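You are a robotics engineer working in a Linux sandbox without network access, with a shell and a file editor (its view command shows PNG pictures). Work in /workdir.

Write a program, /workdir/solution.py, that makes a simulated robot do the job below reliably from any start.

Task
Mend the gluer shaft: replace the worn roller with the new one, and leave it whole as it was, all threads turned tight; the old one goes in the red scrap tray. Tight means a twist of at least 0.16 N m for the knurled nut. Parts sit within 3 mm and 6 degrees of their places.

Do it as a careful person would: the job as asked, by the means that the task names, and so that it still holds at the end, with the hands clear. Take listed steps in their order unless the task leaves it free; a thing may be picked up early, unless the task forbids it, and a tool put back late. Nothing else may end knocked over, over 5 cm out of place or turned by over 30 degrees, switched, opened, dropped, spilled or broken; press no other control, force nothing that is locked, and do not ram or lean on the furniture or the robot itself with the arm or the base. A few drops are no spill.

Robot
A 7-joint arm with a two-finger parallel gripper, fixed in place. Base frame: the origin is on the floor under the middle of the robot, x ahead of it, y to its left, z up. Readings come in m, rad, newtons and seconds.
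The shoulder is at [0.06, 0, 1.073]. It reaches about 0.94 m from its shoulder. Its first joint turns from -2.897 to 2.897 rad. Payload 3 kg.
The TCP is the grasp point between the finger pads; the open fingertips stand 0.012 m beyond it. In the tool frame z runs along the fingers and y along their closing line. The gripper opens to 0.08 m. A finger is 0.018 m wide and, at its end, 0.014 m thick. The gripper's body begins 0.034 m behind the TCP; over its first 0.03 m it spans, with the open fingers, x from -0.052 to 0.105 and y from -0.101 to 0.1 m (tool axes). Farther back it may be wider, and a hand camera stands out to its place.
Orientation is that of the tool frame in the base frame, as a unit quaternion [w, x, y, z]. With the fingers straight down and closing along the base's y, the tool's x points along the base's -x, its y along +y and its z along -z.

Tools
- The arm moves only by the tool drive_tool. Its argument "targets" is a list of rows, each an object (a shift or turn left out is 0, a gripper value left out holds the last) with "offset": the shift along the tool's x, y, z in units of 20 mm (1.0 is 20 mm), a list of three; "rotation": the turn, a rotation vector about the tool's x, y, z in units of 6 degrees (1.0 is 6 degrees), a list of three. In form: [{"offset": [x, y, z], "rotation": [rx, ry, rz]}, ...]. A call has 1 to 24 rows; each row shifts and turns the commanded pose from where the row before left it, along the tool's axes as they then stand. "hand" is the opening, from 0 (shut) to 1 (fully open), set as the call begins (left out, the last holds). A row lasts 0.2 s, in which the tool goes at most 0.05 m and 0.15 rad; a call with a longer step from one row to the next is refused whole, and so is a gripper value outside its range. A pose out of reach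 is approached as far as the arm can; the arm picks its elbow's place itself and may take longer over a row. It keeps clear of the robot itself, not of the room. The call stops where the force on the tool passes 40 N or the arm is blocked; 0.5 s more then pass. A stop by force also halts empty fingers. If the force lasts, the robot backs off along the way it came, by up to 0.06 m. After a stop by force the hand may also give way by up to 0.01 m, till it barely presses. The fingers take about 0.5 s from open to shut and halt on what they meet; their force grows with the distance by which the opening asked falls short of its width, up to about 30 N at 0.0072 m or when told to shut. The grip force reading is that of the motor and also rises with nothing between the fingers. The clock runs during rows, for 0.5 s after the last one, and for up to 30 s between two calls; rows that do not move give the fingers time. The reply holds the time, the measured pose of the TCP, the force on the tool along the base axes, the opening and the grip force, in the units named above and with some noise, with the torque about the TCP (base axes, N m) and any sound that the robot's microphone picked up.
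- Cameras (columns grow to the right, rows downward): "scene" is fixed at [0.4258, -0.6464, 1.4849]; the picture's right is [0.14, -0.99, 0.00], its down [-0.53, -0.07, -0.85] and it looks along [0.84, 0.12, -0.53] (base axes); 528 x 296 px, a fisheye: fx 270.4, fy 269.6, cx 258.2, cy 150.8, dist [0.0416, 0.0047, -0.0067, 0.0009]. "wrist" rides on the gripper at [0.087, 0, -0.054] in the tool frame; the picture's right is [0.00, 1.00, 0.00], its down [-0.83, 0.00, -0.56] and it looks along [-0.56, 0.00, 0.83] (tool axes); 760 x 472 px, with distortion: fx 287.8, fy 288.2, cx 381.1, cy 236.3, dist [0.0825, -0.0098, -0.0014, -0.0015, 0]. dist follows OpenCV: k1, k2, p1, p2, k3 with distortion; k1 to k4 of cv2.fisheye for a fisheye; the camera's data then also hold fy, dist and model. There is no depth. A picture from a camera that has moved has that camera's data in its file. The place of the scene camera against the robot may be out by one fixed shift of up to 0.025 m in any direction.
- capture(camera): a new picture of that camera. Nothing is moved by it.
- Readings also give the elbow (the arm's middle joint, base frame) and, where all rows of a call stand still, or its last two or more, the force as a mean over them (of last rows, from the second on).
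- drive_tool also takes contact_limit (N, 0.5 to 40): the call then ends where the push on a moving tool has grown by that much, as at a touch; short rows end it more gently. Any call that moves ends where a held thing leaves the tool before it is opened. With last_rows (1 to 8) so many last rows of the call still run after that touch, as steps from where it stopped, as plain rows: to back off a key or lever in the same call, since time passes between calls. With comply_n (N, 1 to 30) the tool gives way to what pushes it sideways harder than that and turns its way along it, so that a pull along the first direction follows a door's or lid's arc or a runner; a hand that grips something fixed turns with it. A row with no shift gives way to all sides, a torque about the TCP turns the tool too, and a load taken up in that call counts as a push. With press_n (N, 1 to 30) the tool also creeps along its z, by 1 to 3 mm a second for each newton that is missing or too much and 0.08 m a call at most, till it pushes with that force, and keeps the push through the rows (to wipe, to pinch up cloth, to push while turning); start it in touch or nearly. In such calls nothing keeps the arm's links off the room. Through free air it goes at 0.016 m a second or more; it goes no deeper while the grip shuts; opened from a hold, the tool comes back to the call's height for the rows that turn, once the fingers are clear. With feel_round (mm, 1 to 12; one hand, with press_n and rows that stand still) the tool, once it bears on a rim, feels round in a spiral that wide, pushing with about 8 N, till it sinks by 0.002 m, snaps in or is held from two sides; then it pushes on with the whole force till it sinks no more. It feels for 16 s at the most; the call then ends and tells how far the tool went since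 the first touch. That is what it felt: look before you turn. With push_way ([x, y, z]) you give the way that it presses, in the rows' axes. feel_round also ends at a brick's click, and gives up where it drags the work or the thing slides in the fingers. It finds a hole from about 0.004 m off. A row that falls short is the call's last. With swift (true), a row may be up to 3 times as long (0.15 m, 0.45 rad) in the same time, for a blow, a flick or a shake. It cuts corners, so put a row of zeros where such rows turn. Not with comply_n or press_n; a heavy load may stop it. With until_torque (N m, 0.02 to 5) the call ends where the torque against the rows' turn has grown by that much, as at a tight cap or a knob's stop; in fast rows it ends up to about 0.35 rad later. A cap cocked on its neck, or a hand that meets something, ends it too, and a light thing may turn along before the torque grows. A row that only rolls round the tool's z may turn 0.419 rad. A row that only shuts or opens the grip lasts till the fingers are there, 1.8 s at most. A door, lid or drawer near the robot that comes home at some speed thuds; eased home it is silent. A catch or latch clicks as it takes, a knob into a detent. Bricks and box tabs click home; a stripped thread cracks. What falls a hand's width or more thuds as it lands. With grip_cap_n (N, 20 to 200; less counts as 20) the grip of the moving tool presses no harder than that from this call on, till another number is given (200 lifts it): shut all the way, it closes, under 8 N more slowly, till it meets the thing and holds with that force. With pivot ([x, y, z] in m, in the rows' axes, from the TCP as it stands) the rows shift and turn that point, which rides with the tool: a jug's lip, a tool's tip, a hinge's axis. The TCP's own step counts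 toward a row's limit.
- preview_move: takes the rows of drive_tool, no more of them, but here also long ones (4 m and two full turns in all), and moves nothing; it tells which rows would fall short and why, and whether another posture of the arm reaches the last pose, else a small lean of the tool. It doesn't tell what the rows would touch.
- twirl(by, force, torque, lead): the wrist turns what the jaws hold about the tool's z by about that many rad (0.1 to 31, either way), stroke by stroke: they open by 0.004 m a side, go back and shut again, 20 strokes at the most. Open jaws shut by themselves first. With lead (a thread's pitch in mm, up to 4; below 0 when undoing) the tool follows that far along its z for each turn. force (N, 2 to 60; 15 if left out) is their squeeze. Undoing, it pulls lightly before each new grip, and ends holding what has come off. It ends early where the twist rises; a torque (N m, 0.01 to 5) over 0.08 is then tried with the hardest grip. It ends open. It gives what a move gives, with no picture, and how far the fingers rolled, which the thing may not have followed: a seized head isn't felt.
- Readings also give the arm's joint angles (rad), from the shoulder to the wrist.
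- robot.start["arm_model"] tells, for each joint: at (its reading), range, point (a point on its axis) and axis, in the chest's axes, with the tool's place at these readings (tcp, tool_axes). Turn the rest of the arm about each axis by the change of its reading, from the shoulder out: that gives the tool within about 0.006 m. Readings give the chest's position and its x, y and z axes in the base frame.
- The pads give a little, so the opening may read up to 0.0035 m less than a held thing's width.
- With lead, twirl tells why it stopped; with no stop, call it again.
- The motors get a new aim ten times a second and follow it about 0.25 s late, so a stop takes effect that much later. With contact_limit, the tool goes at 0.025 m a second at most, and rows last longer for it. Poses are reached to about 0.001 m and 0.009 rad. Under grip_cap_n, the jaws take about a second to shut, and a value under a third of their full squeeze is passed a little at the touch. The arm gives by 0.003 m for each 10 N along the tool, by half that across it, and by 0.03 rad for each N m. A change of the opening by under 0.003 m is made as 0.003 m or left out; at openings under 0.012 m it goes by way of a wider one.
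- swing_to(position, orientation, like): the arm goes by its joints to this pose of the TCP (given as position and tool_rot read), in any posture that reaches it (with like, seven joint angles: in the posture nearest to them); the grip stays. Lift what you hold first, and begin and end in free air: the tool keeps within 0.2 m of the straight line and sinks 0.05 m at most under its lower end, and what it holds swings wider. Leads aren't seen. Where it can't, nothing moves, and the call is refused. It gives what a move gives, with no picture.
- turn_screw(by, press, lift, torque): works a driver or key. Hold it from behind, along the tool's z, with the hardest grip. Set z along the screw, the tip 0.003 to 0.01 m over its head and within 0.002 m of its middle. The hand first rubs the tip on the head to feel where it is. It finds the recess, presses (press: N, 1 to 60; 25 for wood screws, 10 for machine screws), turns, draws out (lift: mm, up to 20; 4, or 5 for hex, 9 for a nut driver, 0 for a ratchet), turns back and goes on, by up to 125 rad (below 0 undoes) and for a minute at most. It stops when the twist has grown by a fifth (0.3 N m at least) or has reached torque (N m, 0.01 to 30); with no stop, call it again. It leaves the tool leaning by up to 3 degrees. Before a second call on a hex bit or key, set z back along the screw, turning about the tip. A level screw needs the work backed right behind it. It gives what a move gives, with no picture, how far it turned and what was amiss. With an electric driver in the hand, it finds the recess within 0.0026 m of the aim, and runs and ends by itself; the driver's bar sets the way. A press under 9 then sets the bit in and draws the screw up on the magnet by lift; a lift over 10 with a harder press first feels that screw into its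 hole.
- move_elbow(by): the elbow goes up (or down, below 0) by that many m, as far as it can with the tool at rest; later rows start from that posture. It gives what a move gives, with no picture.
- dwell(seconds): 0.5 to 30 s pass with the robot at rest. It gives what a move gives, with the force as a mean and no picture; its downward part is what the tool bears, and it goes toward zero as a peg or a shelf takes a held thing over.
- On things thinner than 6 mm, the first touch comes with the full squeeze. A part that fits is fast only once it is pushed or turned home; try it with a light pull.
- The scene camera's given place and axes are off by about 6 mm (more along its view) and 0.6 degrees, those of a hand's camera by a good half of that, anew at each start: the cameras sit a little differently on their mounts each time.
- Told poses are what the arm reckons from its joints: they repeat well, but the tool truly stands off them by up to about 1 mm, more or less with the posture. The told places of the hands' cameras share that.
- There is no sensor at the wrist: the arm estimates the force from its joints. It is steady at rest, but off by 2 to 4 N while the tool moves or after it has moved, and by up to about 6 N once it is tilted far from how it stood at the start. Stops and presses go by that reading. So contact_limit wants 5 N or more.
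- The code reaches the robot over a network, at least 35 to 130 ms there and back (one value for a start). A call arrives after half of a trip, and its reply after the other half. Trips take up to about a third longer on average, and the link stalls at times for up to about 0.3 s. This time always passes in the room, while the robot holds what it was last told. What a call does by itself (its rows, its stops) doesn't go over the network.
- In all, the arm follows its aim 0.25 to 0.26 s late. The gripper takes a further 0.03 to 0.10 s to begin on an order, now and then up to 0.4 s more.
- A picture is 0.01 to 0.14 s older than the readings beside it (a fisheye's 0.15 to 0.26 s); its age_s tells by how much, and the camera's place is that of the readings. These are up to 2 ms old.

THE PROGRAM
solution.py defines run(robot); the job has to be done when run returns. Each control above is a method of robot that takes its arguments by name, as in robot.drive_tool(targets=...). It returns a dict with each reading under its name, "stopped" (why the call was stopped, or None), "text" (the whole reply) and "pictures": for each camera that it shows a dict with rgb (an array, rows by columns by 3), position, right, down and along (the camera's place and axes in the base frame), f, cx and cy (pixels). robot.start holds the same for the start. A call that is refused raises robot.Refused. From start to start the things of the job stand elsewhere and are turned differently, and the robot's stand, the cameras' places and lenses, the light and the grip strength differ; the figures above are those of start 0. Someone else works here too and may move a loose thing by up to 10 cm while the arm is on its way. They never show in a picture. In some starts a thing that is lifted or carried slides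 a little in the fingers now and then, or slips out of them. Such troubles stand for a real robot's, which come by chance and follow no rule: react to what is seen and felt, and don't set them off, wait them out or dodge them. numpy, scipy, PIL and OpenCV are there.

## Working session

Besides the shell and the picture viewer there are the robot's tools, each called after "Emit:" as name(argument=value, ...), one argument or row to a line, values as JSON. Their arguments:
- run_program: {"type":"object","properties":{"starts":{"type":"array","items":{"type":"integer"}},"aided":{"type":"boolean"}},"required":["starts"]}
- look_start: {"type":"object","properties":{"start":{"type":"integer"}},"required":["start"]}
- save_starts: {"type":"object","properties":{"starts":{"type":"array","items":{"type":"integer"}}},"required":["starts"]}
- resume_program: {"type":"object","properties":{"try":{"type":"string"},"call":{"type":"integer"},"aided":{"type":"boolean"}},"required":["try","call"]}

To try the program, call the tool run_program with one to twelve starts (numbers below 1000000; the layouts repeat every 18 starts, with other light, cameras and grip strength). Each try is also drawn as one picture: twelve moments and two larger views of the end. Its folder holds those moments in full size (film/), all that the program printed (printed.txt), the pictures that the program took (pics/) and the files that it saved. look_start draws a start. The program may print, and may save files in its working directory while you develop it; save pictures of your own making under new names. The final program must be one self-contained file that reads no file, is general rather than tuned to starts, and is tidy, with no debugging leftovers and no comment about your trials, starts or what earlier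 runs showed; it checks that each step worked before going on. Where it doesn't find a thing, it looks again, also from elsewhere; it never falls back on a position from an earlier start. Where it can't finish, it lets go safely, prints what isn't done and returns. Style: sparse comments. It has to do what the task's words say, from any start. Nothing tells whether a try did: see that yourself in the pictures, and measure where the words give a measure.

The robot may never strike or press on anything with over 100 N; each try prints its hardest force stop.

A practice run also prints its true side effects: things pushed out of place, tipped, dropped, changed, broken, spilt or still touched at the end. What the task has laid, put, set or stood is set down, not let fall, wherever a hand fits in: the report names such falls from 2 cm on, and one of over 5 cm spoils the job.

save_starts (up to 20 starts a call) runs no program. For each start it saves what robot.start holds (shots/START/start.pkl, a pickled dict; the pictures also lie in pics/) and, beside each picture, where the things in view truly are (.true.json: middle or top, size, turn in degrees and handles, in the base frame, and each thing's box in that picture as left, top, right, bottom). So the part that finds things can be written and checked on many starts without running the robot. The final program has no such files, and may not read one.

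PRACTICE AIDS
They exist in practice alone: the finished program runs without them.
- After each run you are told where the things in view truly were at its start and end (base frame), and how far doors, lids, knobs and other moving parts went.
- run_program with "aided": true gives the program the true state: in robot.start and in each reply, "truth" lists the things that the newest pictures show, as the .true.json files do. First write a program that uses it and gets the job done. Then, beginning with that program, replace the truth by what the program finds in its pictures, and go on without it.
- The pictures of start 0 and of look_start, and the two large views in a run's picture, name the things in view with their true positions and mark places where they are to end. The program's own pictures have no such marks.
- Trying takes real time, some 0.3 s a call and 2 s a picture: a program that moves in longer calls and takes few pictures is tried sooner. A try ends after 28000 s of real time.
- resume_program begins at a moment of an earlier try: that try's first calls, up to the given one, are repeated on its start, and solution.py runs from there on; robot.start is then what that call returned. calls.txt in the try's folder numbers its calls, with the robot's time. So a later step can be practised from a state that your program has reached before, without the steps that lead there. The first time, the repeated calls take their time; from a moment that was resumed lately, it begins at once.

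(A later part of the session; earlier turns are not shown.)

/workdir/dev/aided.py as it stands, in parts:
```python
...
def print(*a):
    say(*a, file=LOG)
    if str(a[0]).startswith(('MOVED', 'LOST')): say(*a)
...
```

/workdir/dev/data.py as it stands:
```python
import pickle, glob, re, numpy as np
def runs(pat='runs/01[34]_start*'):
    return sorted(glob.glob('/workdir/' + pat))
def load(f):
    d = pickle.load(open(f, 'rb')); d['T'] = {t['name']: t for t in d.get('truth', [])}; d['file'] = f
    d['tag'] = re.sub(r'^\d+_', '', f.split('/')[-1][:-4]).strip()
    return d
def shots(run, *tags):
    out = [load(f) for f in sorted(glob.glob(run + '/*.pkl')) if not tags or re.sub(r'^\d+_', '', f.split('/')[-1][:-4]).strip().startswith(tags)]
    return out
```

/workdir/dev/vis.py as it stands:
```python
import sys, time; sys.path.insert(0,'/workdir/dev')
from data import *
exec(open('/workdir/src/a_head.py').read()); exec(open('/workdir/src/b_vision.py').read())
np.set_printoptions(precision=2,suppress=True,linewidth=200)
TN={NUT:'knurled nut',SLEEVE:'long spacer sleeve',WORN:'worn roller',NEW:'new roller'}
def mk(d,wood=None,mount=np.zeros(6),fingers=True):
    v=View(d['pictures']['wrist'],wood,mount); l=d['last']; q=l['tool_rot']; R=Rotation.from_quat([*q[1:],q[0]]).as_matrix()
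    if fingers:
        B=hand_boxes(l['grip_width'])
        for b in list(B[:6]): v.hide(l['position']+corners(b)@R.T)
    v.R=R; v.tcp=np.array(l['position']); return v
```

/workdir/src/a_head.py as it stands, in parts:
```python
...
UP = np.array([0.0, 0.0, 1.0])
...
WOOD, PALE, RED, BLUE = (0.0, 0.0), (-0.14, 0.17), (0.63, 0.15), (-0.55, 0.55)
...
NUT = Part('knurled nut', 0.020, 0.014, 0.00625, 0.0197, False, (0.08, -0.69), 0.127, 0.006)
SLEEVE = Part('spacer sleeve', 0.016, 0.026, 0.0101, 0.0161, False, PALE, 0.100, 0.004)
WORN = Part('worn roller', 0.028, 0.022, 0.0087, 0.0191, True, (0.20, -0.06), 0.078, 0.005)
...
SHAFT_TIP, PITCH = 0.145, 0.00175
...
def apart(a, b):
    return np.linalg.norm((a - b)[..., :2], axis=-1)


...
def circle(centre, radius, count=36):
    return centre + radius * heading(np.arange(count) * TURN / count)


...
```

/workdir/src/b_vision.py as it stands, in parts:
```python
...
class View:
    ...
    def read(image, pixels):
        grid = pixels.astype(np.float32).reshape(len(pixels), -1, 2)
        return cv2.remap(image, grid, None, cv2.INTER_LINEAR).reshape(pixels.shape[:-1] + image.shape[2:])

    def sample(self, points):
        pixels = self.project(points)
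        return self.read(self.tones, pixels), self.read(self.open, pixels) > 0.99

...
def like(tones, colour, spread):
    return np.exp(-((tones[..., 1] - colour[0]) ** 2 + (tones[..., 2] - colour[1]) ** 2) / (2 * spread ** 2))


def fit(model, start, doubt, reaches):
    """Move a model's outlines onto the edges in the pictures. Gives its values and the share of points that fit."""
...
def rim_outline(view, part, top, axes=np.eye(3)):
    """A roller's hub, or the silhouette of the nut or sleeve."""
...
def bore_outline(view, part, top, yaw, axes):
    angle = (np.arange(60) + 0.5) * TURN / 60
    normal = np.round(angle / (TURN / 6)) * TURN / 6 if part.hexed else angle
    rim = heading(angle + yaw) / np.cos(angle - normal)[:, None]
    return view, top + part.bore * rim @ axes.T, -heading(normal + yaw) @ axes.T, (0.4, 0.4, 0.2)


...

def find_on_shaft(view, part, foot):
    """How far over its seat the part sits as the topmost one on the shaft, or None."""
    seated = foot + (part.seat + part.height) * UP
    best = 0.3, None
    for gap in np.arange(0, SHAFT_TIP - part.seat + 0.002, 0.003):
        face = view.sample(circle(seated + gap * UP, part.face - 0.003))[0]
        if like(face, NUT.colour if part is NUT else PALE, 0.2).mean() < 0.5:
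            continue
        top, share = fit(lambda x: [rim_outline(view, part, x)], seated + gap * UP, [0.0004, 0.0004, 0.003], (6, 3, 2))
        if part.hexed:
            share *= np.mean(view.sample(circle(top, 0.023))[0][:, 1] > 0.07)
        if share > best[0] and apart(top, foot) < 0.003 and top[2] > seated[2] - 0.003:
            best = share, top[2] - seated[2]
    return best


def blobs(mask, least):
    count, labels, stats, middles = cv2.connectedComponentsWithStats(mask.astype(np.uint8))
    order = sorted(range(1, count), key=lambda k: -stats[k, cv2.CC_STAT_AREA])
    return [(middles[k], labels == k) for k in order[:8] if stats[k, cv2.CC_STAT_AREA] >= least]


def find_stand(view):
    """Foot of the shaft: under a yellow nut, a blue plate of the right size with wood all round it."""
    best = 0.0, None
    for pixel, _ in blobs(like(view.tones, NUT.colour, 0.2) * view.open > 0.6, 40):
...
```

View /tmp/a.png

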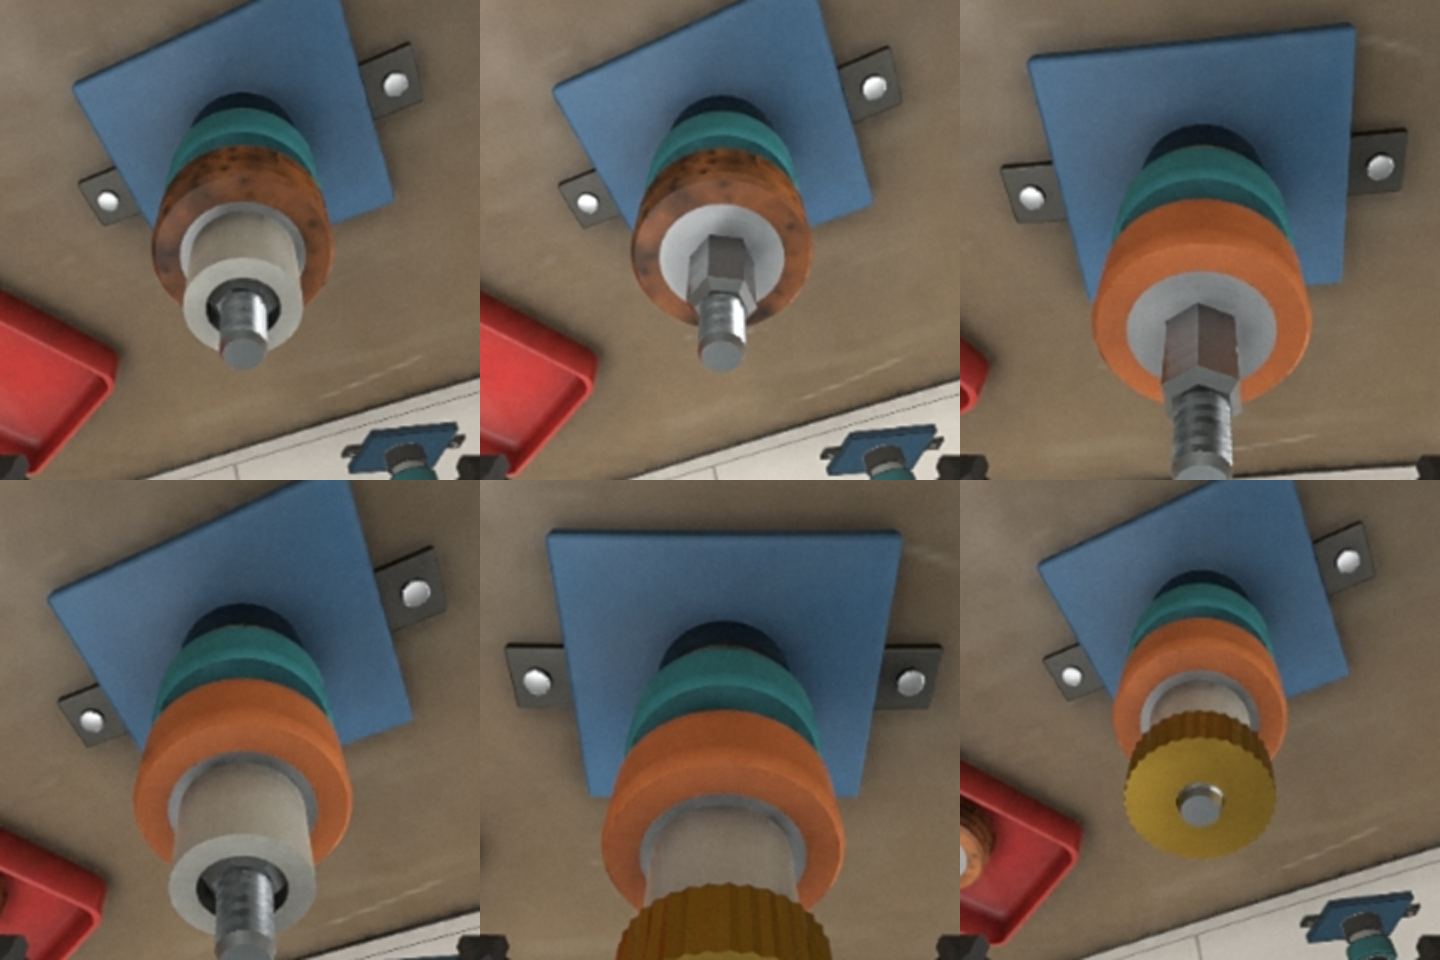

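```bash
cd /workdir; export MALLOC_TRIM_THRESHOLD_=1000000000 MALLOC_MMAP_THRESHOLD_=1000000000
python - <<'E'
import re
s=open('src/b_vision.py').read()
a=s.index('def find_on_shaft'); b=s.index('def blobs')
s=s[:a]+'''def find_on_shaft(view, part, foot):
    """How far over its seat the part sits as the topmost one on the shaft, or None."""
    def model(top):
        rim = rim_outline(view, part, top)
        if part is not SLEEVE:
            return [rim]
        bore = bore_outline(view, part, top, 0, np.eye(3))
        far = rim[2] @ (view.eye - top) < 0
        return [(view, rim[1][far], rim[2][far], rim[3]), (view, bore[1][~far], bore[2][~far], bore[3])]

    seated = foot + (part.seat + part.height) * UP
    best = (0.3 if part is NUT else 0.5), None
    for gap in np.arange(0, SHAFT_TIP - part.seat + 0.002, 0.003):
        face = view.sample(circle(seated + gap * UP, part.face - 0.003))[0]
        if like(face, NUT.colour if part is NUT else PALE, 0.25).mean() < 0.45:
            continue
        top, share = fit(model, seated + gap * UP, [0.0004, 0.0004, 0.003], (6, 3, 2))
        if part.hexed:
            share *= np.mean(view.sample(circle(top, 0.023))[0][:, 1] > 0.07)
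        if share > best[0] and apart(top, foot) < 0.003 and top[2] > seated[2] - 0.003:
            best = share, top[2] - seated[2]
    return best


'''+s[b:]
open('src/b_vision.py','w').write(s)
E
cat > dev/t11.py <<'E'
exec(open('/workdir/dev/vis.py').read())
cal=pickle.load(open('/workdir/dev/cal.pkl','rb')); X={}
for run in runs():
    wood,m,f,y=cal[run]
    for d in shots(run,'cal','undo','do','tight','end','nonut','noslv','on_','lean','laid_worn'):
        v=mk(d,wood,m,fingers=False)
        for part in NUT,SLEEVE,WORN:
            if d['tag'] in ('undo','do','tight','cal_low','on_nut','laid_worn') and part is not NUT: continue
            sh,gap=find_on_shaft(v,part,f); t=d['T'].get(TN[part]); e=np.nan
            if gap is not None and t and apart(np.array(t['centre']),f)<.01: e=(gap-(t['centre'][2]-part.height/2-.74-part.seat))*1000
            X.setdefault((part.name,d['tag']),[]).append([sh,np.nan if gap is None else gap*1000,e])
import warnings; warnings.simplefilter('ignore')
for k,a in sorted(X.items()):
    a=np.array(a); print(k,len(a),'found',np.isfinite(a[:,1]).sum(),'share',a[:,0].min().round(2),a[:,0].max().round(2),'gap',np.nanmin(a[:,1]).round(2),np.nanmax(a[:,1]).round(2),'err',np.nanmean(a[:,2]).round(2),np.nanstd(a[:,2]).round(2))
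E
time python dev/t11.py
```

```text
('knurled nut', 'cal') 44 found 44 share 0.77 0.97 gap -0.87 1.36 err -0.22 0.38
('knurled nut', 'cal_low') 22 found 22 share 0.7 0.9 gap -0.23 0.32 err 0.06 0.15
('knurled nut', 'do') 30 found 30 share 0.77 0.9 gap 0.53 9.59 err 0.1 0.26
('knurled nut', 'end') 10 found 10 share 0.85 0.93 gap -0.84 0.58 err -0.18 0.41
('knurled nut', 'laid_worn') 10 found 0 share 0.3 0.3 gap nan nan err nan nan
('knurled nut', 'lean') 10 found 0 share 0.3 0.3 gap nan nan err nan nan
('knurled nut', 'nonut') 11 found 0 share 0.3 0.3 gap nan nan err nan nan
('knurled nut', 'noslv') 11 found 0 share 0.3 0.3 gap nan nan err nan nan
('knurled nut', 'on_long') 10 found 0 share 0.3 0.3 gap nan nan err nan nan
('knurled nut', 'on_new') 10 found 0 share 0.3 0.3 gap nan nan err nan nan
('knurled nut', 'on_nut') 10 found 10 share 0.77 0.87 gap 10.35 10.81 err 0.57 0.16
('knurled nut', 'tight') 10 found 10 share 0.78 0.93 gap -0.14 0.41 err 0.15 0.15
('knurled nut', 'undo') 33 found 33 share 0.72 0.9 gap 2.69 10.96 err 0.24 0.36
('spacer sleeve', 'cal') 44 found 0 share 0.5 0.5 gap nan nan err nan nan
('spacer sleeve', 'end') 10 found 0 share 0.5 0.5 gap nan nan err nan nan
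('spacer sleeve', 'lean') 10 found 0 share 0.5 0.5 gap nan nan err nan nan
('spacer sleeve', 'nonut') 11 found 11 share 0.73 0.87 gap -1.07 0.34 err -0.17 0.35
('spacer sleeve', 'noslv') 11 found 0 share 0.5 0.5 gap nan nan err nan nan
('spacer sleeve', 'on_long') 10 found 10 share 0.67 0.87 gap -0.18 1.04 err 0.33 0.43
('spacer sleeve', 'on_new') 10 found 0 share 0.5 0.5 gap nan nan err nan nan
('worn roller', 'cal') 44 found 31 share 0.5 0.62 gap -0.56 0.73 err 0.15 0.28
('worn roller', 'end') 10 found 8 share 0.5 0.58 gap -0.42 1.7 err nan nan
('worn roller', 'lean') 10 found 10 share 0.69 0.81 gap -0.58 0.16 err -0.12 0.21
('worn roller', 'nonut') 11 found 0 share 0.5 0.5 gap nan nan err nan nan
('worn roller', 'noslv') 11 found 11 share 0.64 0.74 gap -0.78 0.49 err -0.12 0.29
('worn roller', 'on_long') 10 found 0 share 0.5 0.5 gap nan nan err nan nan
('worn roller', 'on_new') 10 found 10 share 0.67 0.76 gap -0.42 0.4 err nan nan
real	0m45.436s
user	0m45.378s
sys	0m0.122s
```

```bash
cd /workdir; cat dev/t1.py; echo ------; cat dev/t8.py; echo -----; sed -n 1,400p runs/014_start19/log.txt | cut -c1-230 | sed -n '1,30p;150,260p'
```

```text
exec(open('/workdir/dev/vis.py').read())
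out={}
for run in runs():
    S=shots(run,'survey','cal'); T={}
    for d in S: T.update(d['T'])
    true=at_height(T['belt roller']['centre'],.74); t0=time.time()
    v0=mk(S[0]); v1=mk(S[1],v0.wood)
    r=[find_stand(v) for v in (v0,v1)]
    print(run[-11:],'stand',[(round(s,2),((f-true)*1000).round(1)) for s,f in r], round(time.time()-t0,1))
    V=[mk(d,v0.wood) for d in S[2:]]; foot=r[1][1]
    yaw=plate_yaw(V[:4],foot); t0=time.time()
    f,y,m,sh=calibrate(V[:4],foot,yaw,.01); print('    yaw0',np.degrees(wrap(yaw-np.radians(T['belt roller']['yaw']),np.pi)).round(1),'cal4',(f-true)*1000,np.degrees(wrap(y-np.radians(T['belt roller']['yaw']),np.pi)).round(2),m*1000,round(sh,2),round(time.time()-t0,1))
    f,y,m,sh=calibrate(V[:4],at_height(f,.74),y,.0002); print('             cal4z',(f-true)*1000,np.degrees(wrap(y-np.radians(T['belt roller']['yaw']),np.pi)).round(2),m*1000,round(sh,2))
    f,y,m,sh=calibrate(V,at_height(f,.74),y,.0002); print('             cal6z',(f-true)*1000,np.degrees(wrap(y-np.radians(T['belt roller']['yaw']),np.pi)).round(2),m*1000,round(sh,2))
    out[run]=(v0.wood,m,f,y)
pickle.dump(out,open('/workdir/dev/cal.pkl','wb'))
------
exec(open('/workdir/dev/vis.py').read())
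cal=pickle.load(open('/workdir/dev/cal.pkl','rb'))
for run in runs():
    wood,m,f,y=cal[run]; T={}; S=shots(run,'survey','cal')
    for d in S: T.update(d['T'])
    V=[mk(d,wood,m) for d in S[:2]]; t0=time.time(); c=find_card(V,f); dt=time.time()-t0
    t=T['leaflet']; a=np.radians(t['yaw'])+TURN/4; e=at_height(t['centre'],.74)-.0965*heading(a)
    if c: 
        ends=[c[0]+k*heading(c[1]+TURN/4) for k in c[2:]]
        print(run[-11:],'card dist',round((e-f)@heading(a),3),'angle err',np.degrees(wrap(c[1]-a)).round(1),'ends',[np.array([(p-e)@heading(a),(p-e)@heading(a+TURN/4)])*1000 for p in ends],round(dt,1))
    else: print(run,'no card')
    E=[]
    for d in shots(run,'survey','cal','tray','laid_scrap','find','held','no'):
        v=mk(d,wood,m); r=find_tray(v,.74); t=d['T'].get('scrap tray')
        if r and t: E.append([*(r[0]-t['centre'])[:2]*1000,np.degrees(wrap(r[1]-np.radians(t['yaw']),np.pi)),r[2]])
        if r and (not t or apart(r[0],np.array(t['centre']))>.005 or abs(E[-1][2])>4): print('    bad',d['file'][-18:],r[2],t and E[-1])
        if not r and t and v.sample(circle(np.array(t['centre']),.08))[1].all(): print('    missed',d['file'][-18:])
    E=np.array(E); print('    tray',len(E),np.median(np.abs(E),0))
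-----
{'stopped': None, 'text': 'would fall short: row 2, 3 (row 2: the arm is stretched; short by 0.226 m and 0.0 rad; no clear posture reaches the last pose from here)', 'would fall short': 'row 2, 3 (row 2: the arm is stretched; shor
{'stopped': None, 'text': 'every row is in reach', 'every row is in reach': '', 'pictures': {}}
  2.0 drive p=[0.2943, 0.3483, 1.1496] F=[-0.4, 1.6, 0.0] Tz=0.1 w=0.08 g=0.0 q3=-0.077  []
SHOT 1 survey0
  3.4 drive p=[0.2533, 0.4648, 1.1196] F=[0.3, 0.4, 1.9] Tz=0.01 w=0.08 g=0.0 q3=0.03  []
SHOT 2 survey1
  5.2 drive p=[0.3006, 0.5748, 0.9402] F=[0.5, -0.2, 2.2] Tz=-0.09 w=0.08 g=0.0 q3=0.0  []
  6.0 swing p=[0.3003, 0.5749, 0.9399] F=[0.9, -1.2, 1.4] Tz=-0.07 w=0.08 g=0.2 q3=0.0  []
SHOT 3 cal
  8.2 drive p=[0.2998, 0.5752, 0.9404] F=[-1.0, -0.3, 1.0] Tz=0.01 w=0.08 g=0.0 q3=0.487  []
SHOT 4 cal
  9.7 drive p=[0.2998, 0.5749, 0.9401] F=[-0.5, 1.1, 1.1] Tz=0.11 w=0.08 g=0.2 q3=0.241  []
SHOT 5 cal
  11.9 drive p=[0.2995, 0.5751, 0.9403] F=[0.6, 1.9, 1.1] Tz=-0.06 w=0.08 g=0.0 q3=-0.194  []
SHOT 6 cal
  13.2 drive p=[0.3003, 0.5747, 0.92] F=[-0.9, 0.8, 1.1] Tz=0.09 w=0.0 g=32.3 q3=-0.185  []
  15.1 drive p=[0.3002, 0.5744, 0.8965] F=[-1.1, -0.9, 3.6] Tz=0.05 w=0.0 g=32.3 q3=-0.175  []
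  15.9 drive p=[0.3001, 0.5751, 0.9101] F=[0.3, 1.9, 0.6] Tz=0.01 w=0.0 g=32.3 q3=-0.178  []
  17.2 drive p=[0.3, 0.5751, 0.91] F=[0.2, 1.2, 0.8] Tz=0.03 w=0.08 g=0.0 q3=-0.178  []
  18.0 drive p=[0.2997, 0.5754, 0.8772] F=[-0.2, -0.8, 0.7] Tz=0.03 w=0.08 g=0.1 q3=-0.164  []
SHOT 7 cal_low
  20.2 drive p=[0.3003, 0.5759, 0.8772] F=[-1.1, -0.2, 1.4] Tz=0.02 w=0.08 g=0.0 q3=0.387  []
SHOT 8 cal_low
  22.6 drive p=[0.3001, 0.5754, 0.8772] F=[-1.0, 0.7, 0.8] Tz=0.02 w=0.08 g=0.0 q3=-0.171  []
  23.7 drive p=[0.2998, 0.5755, 0.8769] F=[0.2, 1.2, 0.6] Tz=0.02 w=0.0395 g=42.5 q3=-0.169  []
  26.9 drive p=[0.3004, 0.5757, 0.8785] F=[3.6, 2.1, 0.3] Tz=-0.04 w=0.0395 g=42.2 q3=0.681  []
  27.6 drive p=[0.2997, 0.5758, 0.8785] F=[1.5, 0.4, 1.3] Tz=-0.06 w=0.0515 g=0.0 q3=0.681  []
  30.8 drive p=[0.3002, 0.5755, 0.8787] F=[0.6, 0.4, 0.6] Tz=0.04 w=0.0515 g=0.1 q3=-0.201  []
  31.7 drive p=[0.2999, 0.5754, 0.8788] F=[1.7, -0.4, 0.7] Tz=-0.04 w=0.0385 g=41.6 q3=-0.197  []
  34.9 drive p=[0.3004, 0.5756, 0.8799] F=[3.2, -2.6, 1.2] Tz=0.01 w=0.0385 g=42.4 q3=0.681  []
  186.9 drive p=[0.2995, 0.5751, 0.93] F=[1.3, -0.2, -1.2] Tz=-0.09 w=0.055 g=41.9 q3=0.293 ([0.1, 0.5, 11.0], -60.0, 0) []
  188.1 swing p=[0.2995, 0.575, 0.9302] F=[0.0, 1.0, 0.0] Tz=-0.02 w=0.055 g=42.4 q3=0.038 ([0.1, 0.5, 11.2], -60.0, 0) []
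SHOT 37 over_new 
  189.3 drive p=[0.3004, 0.5752, 0.8907] F=[2.0, 0.1, 0.3] Tz=0.09 w=0.055 g=42.5 q3=0.042 ([0.3, 0.4, 10.7], -60.0, 0) []
  190.9 drive p=[0.3002, 0.575, 0.8783] F=[0.4, 0.6, 2.0] Tz=0.04 w=0.055 g=42.3 q3=0.044 ([0.0, 0.2, 11.3], -60.0, 0) []
  192.4 drive p=[0.3003, 0.5753, 0.8532] F=[1.0, 1.5, 1.1] Tz=0.12 w=0.055 g=41.5 q3=0.044 ([0.3, 0.3, 11.2], -60.0, 0) []
  193.4 drive p=[0.3003, 0.5753, 0.8533] F=[1.0, 1.5, 2.0] Tz=0.09 w=0.08 g=0.0 q3=0.044  []
  194.3 drive p=[0.3003, 0.5744, 0.8946] F=[0.0, 0.8, 1.6] Tz=0.0 w=0.08 g=0.1 q3=0.054  []
SHOT 38 on_new 
{'name': 'new roller', 'centre': [0.3, 0.575, 0.829], 'size': [0.056, 0.056, 0.022], 'yaw': -60.0, 'tilt': 0, 'foot_top_z': [0.818, 0.84]}
  195.1 drive p=[0.3003, 0.5747, 0.9307] F=[-0.2, 0.5, 1.7] Tz=0.04 w=0.08 g=0.2 q3=0.061  []
  197.2 drive p=[0.1785, 0.4739, 0.9299] F=[0.1, 0.5, 1.7] Tz=-0.01 w=0.08 g=0.0 q3=0.129  []
SHOT 39 find_long
  198.8 drive p=[0.1787, 0.4731, 0.7949] F=[1.2, 0.5, 1.9] Tz=0.04 w=0.08 g=0.0 q3=0.068  []
SHOT 40 near_long
  200.9 drive p=[0.1782, 0.4739, 0.7567] F=[0.2, 0.3, 3.0] Tz=0.17 w=0.08 g=0.1 q3=0.051  []
  202.1 drive p=[0.1782, 0.4739, 0.7568] F=[0.4, 0.2, 3.1] Tz=0.17 w=0.031 g=42.1 q3=0.051  []
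  203.8 drive p=[0.1793, 0.4734, 0.9299] F=[-0.7, 0.0, -0.8] Tz=-0.05 w=0.031 g=41.9 q3=0.136 ([1.4, -0.0, 3.9], 0.0, 0) []
  205.8 drive p=[0.3002, 0.5755, 0.93] F=[0.2, -0.3, 0.9] Tz=0.03 w=0.031 g=42.1 q3=0.021 ([0.6, -0.0, 4.0], -9.0, 0) []
  207.4 swing p=[0.3003, 0.5757, 0.9313] F=[0.9, -0.8, 0.0] Tz=0.0 w=0.031 g=41.6 q3=0.017 ([0.8, 0.0, 3.3], -9.0, 0) []
SHOT 41 over_long
  209.3 drive p=[0.3015, 0.5753, 0.8861] F=[0.3, -0.7, 1.7] Tz=0.04 w=0.031 g=41.9 q3=0.023 ([0.5, 0.4, 4.1], -9.0, 0) []
  210.9 drive p=[0.3007, 0.5757, 0.8744] F=[0.1, 1.6, 2.8] Tz=0.15 w=0.031 g=41.9 q3=0.023 ([0.9, 0.4, 3.4], -9.0, 0) []
  212.3 drive p=[0.301, 0.5758, 0.8564] F=[-1.3, -1.9, 9.1] Tz=0.12 w=0.031 g=42.1 q3=0.03 ([0.7, -0.3, 3.4], -8.0, 0) []
  213.8 drive p=[0.3009, 0.5757, 0.8564] F=[0.1, -0.1, 3.6] Tz=0.11 w=0.08 g=0.2 q3=0.031  []
  214.8 drive p=[0.3005, 0.5742, 0.8948] F=[-0.6, 0.6, 1.4] Tz=-0.09 w=0.08 g=0.0 q3=0.038  []
SHOT 42 on_long
{'name': 'long spacer sleeve', 'centre': [0.301, 0.575, 0.853], 'size': [0.032, 0.032, 0.026], 'yaw': -8.0, 'tilt': 0, 'foot_top_z': [0.84, 0.866]}
  215.6 drive p=[0.3004, 0.5743, 0.9302] F=[0.3, 0.6, 1.2] Tz=-0.06 w=0.08 g=0.1 q3=0.044  []
  217.1 drive p=[0.1416, 0.5998, 0.9304] F=[0.5, -0.3, 1.3] Tz=-0.01 w=0.08 g=0.1 q3=0.176  []
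SHOT 43 find_knur
  218.6 drive p=[0.1413, 0.6009, 0.7959] F=[0.0, -0.6, 2.3] Tz=0.04 w=0.08 g=0.1 q3=0.115  []
SHOT 44 near_knur
  220.9 drive p=[0.1413, 0.6002, 0.7534] F=[-0.2, -0.3, 2.3] Tz=0.13 w=0.08 g=0.1 q3=0.103  []
  221.8 drive p=[0.1413, 0.6002, 0.7532] F=[-0.6, -0.5, 2.5] Tz=0.15 w=0.0393 g=41.9 q3=0.103  []
  223.3 drive p=[0.141, 0.599, 0.9296] F=[1.6, 0.0, -0.5] Tz=0.01 w=0.0393 g=41.8 q3=0.18 ([-1.0, 0.1, 6.6], 134.0, 0) []
  224.9 drive p=[0.3006, 0.5749, 0.9303] F=[-0.9, -0.2, 0.5] Tz=0.06 w=0.0393 g=41.8 q3=0.045 ([-1.2, 0.0, 6.3], 119.0, 0) []
  225.7 swing p=[0.3004, 0.5747, 0.9303] F=[-0.1, 0.1, 0.3] Tz=0.11 w=0.0393 g=42.2 q3=0.045 ([-1.4, -0.1, 6.3], 119.0, 0) []
SHOT 45 over_nut
  226.7 drive p=[0.2999, 0.5733, 0.9004] F=[-0.1, -0.6, 0.2] Tz=0.2 w=0.0393 g=41.7 q3=0.047 ([-1.6, 0.5, 6.4], 119.0, 0) []
  228.2 drive p=[0.2993, 0.5736, 0.8955] F=[0.7, 0.9, 1.1] Tz=0.12 w=0.0393 g=41.8 q3=0.047 ([-1.2, 0.8, 6.5], 119.0, 0) []
  229.2 drive p=[0.2993, 0.5736, 0.8956] F=[0.7, 1.0, 2.3] Tz=0.14 w=0.0522 g=0.0 q3=0.047  []
SHOT 46 on_nut
  232.3 drive p=[0.3002, 0.5754, 0.8856] F=[0.7, 0.5, 1.9] Tz=0.0 w=0.0522 g=0.0 q3=0.621  []
  234.5 drive p=[0.3004, 0.5755, 0.8857] F=[0.8, 0.7, 2.0] Tz=0.0 w=0.0385 g=41.7 q3=0.621  []
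  237.7 drive p=[0.2999, 0.5753, 0.8846] F=[0.2, 1.5, 1.5] Tz=0.11 w=0.0385 g=42.4 q3=-0.251  []
  238.6 drive p=[0.3, 0.5753, 0.8845] F=[-0.1, 0.8, 1.4] Tz=0.13 w=0.0525 g=0.1 q3=-0.25  []
SHOT 47 do
{'name': 'knurled nut', 'centre': [0.3, 0.575, 0.883], 'size': [0.04, 0.04, 0.014], 'yaw': -167.0, 'tilt': 0, 'foot_top_z': [0.876, 0.89]}
  242.0 drive p=[0.3006, 0.5755, 0.8855] F=[-0.4, 0.7, 1.5] Tz=-0.11 w=0.0525 g=0.1 q3=0.616  []
  243.4 drive p=[0.3002, 0.5756, 0.8855] F=[-0.1, -0.1, 1.1] Tz=-0.08 w=0.0395 g=42.3 q3=0.616  []
  246.6 drive p=[0.3, 0.575, 0.8841] F=[-2.8, -1.9, 1.5] Tz=0.06 w=0.0395 g=41.9 q3=-0.264  []
  247.5 drive p=[0.3001, 0.5751, 0.8841] F=[-0.6, 0.1, 0.5] Tz=0.08 w=0.0515 g=0.1 q3=-0.264  []
{'name': 'knurled nut', 'centre': [0.3, 0.575, 0.882], 'size': [0.04, 0.04, 0.014], 'yaw': -93.0, 'tilt': 0, 'foot_top_z': [0.875, 0.889]}
  250.7 drive p=[0.3002, 0.5753, 0.8837] F=[-0.7, 1.6, 1.2] Tz=0.02 w=0.0515 g=0.1 q3=0.618  []
  251.6 drive p=[0.3001, 0.5752, 0.8841] F=[-1.6, 0.7, 0.7] Tz=0.03 w=0.039 g=42.3 q3=0.618  []
  254.7 drive p=[0.3001, 0.5754, 0.883] F=[-0.3, 1.0, 2.0] Tz=0.09 w=0.039 g=41.7 q3=-0.262  []
  255.7 drive p=[0.3001, 0.5754, 0.883] F=[0.6, 0.5, 2.4] Tz=0.12 w=0.052 g=0.0 q3=-0.26  []
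{'name': 'knurled nut', 'centre': [0.3, 0.575, 0.88], 'size': [0.04, 0.04, 0.014], 'yaw': -19.0, 'tilt': 0, 'foot_top_z': [0.873, 0.887]}
  258.8 drive p=[0.3, 0.5759, 0.8833] F=[-0.5, 0.3, 1.5] Tz=-0.1 w=0.052 g=0.0 q3=0.616  []
  260.5 drive p=[0.3002, 0.5755, 0.883] F=[0.0, 0.2, 0.2] Tz=-0.02 w=0.0395 g=42.0 q3=0.613  []
  263.7 drive p=[0.3002, 0.5752, 0.8815] F=[-2.1, 0.7, 1.4] Tz=0.06 w=0.0395 g=41.5 q3=-0.269  []
  264.6 drive p=[0.3004, 0.5753, 0.8817] F=[0.6, 1.1, 0.9] Tz=0.07 w=0.0525 g=0.1 q3=-0.267  []
SHOT 48 do
{'name': 'knurled nut', 'centre': [0.3, 0.575, 0.879], 'size': [0.04, 0.04, 0.014], 'yaw': 54.0, 'tilt': 0, 'foot_top_z': [0.872, 0.886]}
  267.9 drive p=[0.2996, 0.5751, 0.881] F=[0.3, 1.5, 1.6] Tz=-0.02 w=0.0525 g=0.0 q3=0.623  []
  268.8 drive p=[0.3001, 0.575, 0.8809] F=[0.4, 0.4, 1.5] Tz=-0.11 w=0.0393 g=42.0 q3=0.621  []
  271.9 drive p=[0.3004, 0.575, 0.8794] F=[-0.9, -2.8, 3.5] Tz=0.04 w=0.0393 g=42.0 q3=-0.257  []
  272.9 drive p=[0.3003, 0.5752, 0.8797] F=[0.4, -1.0, 1.9] Tz=0.13 w=0.0522 g=0.1 q3=-0.255  []
{'name': 'knurled nut', 'centre': [0.3, 0.575, 0.877], 'size': [0.04, 0.04, 0.014], 'yaw': 127.0, 'tilt': 0, 'foot_top_z': [0.87, 0.884]}
  276.0 drive p=[0.2999, 0.5758, 0.8805] F=[0.2, 1.2, 0.9] Tz=0.03 w=0.0522 g=0.1 q3=0.625  []
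  277.0 drive p=[0.3002, 0.5755, 0.8803] F=[0.6, 1.5, 1.4] Tz=0.02 w=0.0393 g=42.1 q3=0.623  []
  280.1 drive p=[0.3001, 0.5753, 0.879] F=[-0.5, 0.0, 1.6] Tz=-0.05 w=0.039 g=41.7 q3=-0.267  []
  280.9 drive p=[0.3002, 0.5753, 0.879] F=[-0.3, -0.6, 0.6] Tz=-0.05 w=0.052 g=0.0 q3=-0.267  []
{'name': 'knurled nut', 'centre': [0.3, 0.575, 0.876], 'size': [0.04, 0.04, 0.014], 'yaw': -159.0, 'tilt': 0, 'foot_top_z': [0.869, 0.883]}
  284.0 drive p=[0.2996, 0.5751, 0.8787] F=[1.9, 0.9, 1.5] Tz=0.1 w=0.052 g=0.0 q3=0.62  []
  285.0 drive p=[0.3001, 0.5748, 0.8787] F=[1.8, 0.3, 0.6] Tz=0.11 w=0.0395 g=41.7 q3=0.618  []
  288.1 drive p=[0.3007, 0.5748, 0.8775] F=[-0.8, -1.7, 1.2] Tz=0.01 w=0.0395 g=42.2 q3=-0.276  []
  289.1 drive p=[0.3, 0.5752, 0.8778] F=[-0.6, 0.2, 0.5] Tz=0.02 w=0.0515 g=0.1 q3=-0.272  []
SHOT 49 do
{'name': 'knurled nut', 'centre': [0.3, 0.575, 0.875], 'size': [0.04, 0.04, 0.014], 'yaw': -86.0, 'tilt': 0, 'foot_top_z': [0.868, 0.882]}
  292.3 drive p=[0.2999, 0.575, 0.8775] F=[0.0, -1.5, 1.6] Tz=0.06 w=0.0515 g=0.2 q3=0.62  []
  293.8 drive p=[0.3001, 0.575, 0.8773] F=[0.1, 0.6, 1.4] Tz=0.08 w=0.039 g=17.2 q3=0.618  []
  295.5 drive p=[0.3003, 0.5751, 0.8767] F=[1.0, 1.2, 0.8] Tz=0.07 w=0.039 g=17.3 q3=0.302  []
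  296.9 drive p=[0.3003, 0.5751, 0.8767] F=[0.4, 0.7, 1.8] Tz=-0.02 w=0.039 g=17.0 q3=0.288  []
      165.0
  298.4 drive p=[0.3003, 0.5751, 0.8767] F=[-0.2, -0.4, -1.4] Tz=0.05 w=0.039 g=17.4 q3=0.272  []
      159.0
  299.2 drive p=[0.3003, 0.5751, 0.8767] F=[-1.0, -0.2, -3.0] Tz=0.02 w=0.039 g=17.0 q3=0.257  []
      153.0
  299.9 drive p=[0.3003, 0.5751, 0.8766] F=[1.2, 0.0, -0.9] Tz=0.11 w=0.039 g=17.0 q3=0.241  []
      147.0
  300.7 drive p=[0.3003, 0.5751, 0.8766] F=[0.3, 0.0, -1.9] Tz=0.07 w=0.039 g=16.6 q3=0.227  []
      142.0
  301.4 drive p=[0.3003, 0.5751, 0.8766] F=[0.2, 0.0, -1.8] Tz=0.17 w=0.039 g=16.9 q3=0.211  []
      136.0
  302.2 drive p=[0.3003, 0.5751, 0.8766] F=[-0.9, -1.0, 0.2] Tz=0.24 w=0.039 g=17.2 q3=0.195  []
      131.0
  302.9 drive p=[0.3003, 0.5751, 0.8765] F=[-0.4, -0.5, -2.2] Tz=0.36 w=0.039 g=17.3 q3=0.147  []
      125.0
  303.7 drive p=[0.3003, 0.5751, 0.8765] F=[1.3, 0.9, -1.6] Tz=0.29 w=0.039 g=17.0 q3=0.129  []
      119.0
  304.4 drive p=[0.3003, 0.5753, 0.8772] F=[0.2, 1.8, -1.3] Tz=0.29 w=0.0395 g=18.7 q3=0.113  []
      118.0
  305.2 drive p=[0.3002, 0.5754, 0.8779] F=[-0.4, -1.0, 1.2] Tz=0.28 w=0.0398 g=21.5 q3=0.098  []
      118.0
  306.9 drive p=[0.3007, 0.5751, 0.8772] F=[-0.4, 0.4, 1.0] Tz=0.0 w=0.0798 g=0.0 q3=0.096  []
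SHOT 50 tight
  308.1 drive p=[0.2994, 0.5749, 0.9406] F=[-0.5, 0.8, -0.4] Tz=-0.09 w=0.0798 g=0.0 q3=0.047  []
SHOT 51 end
```

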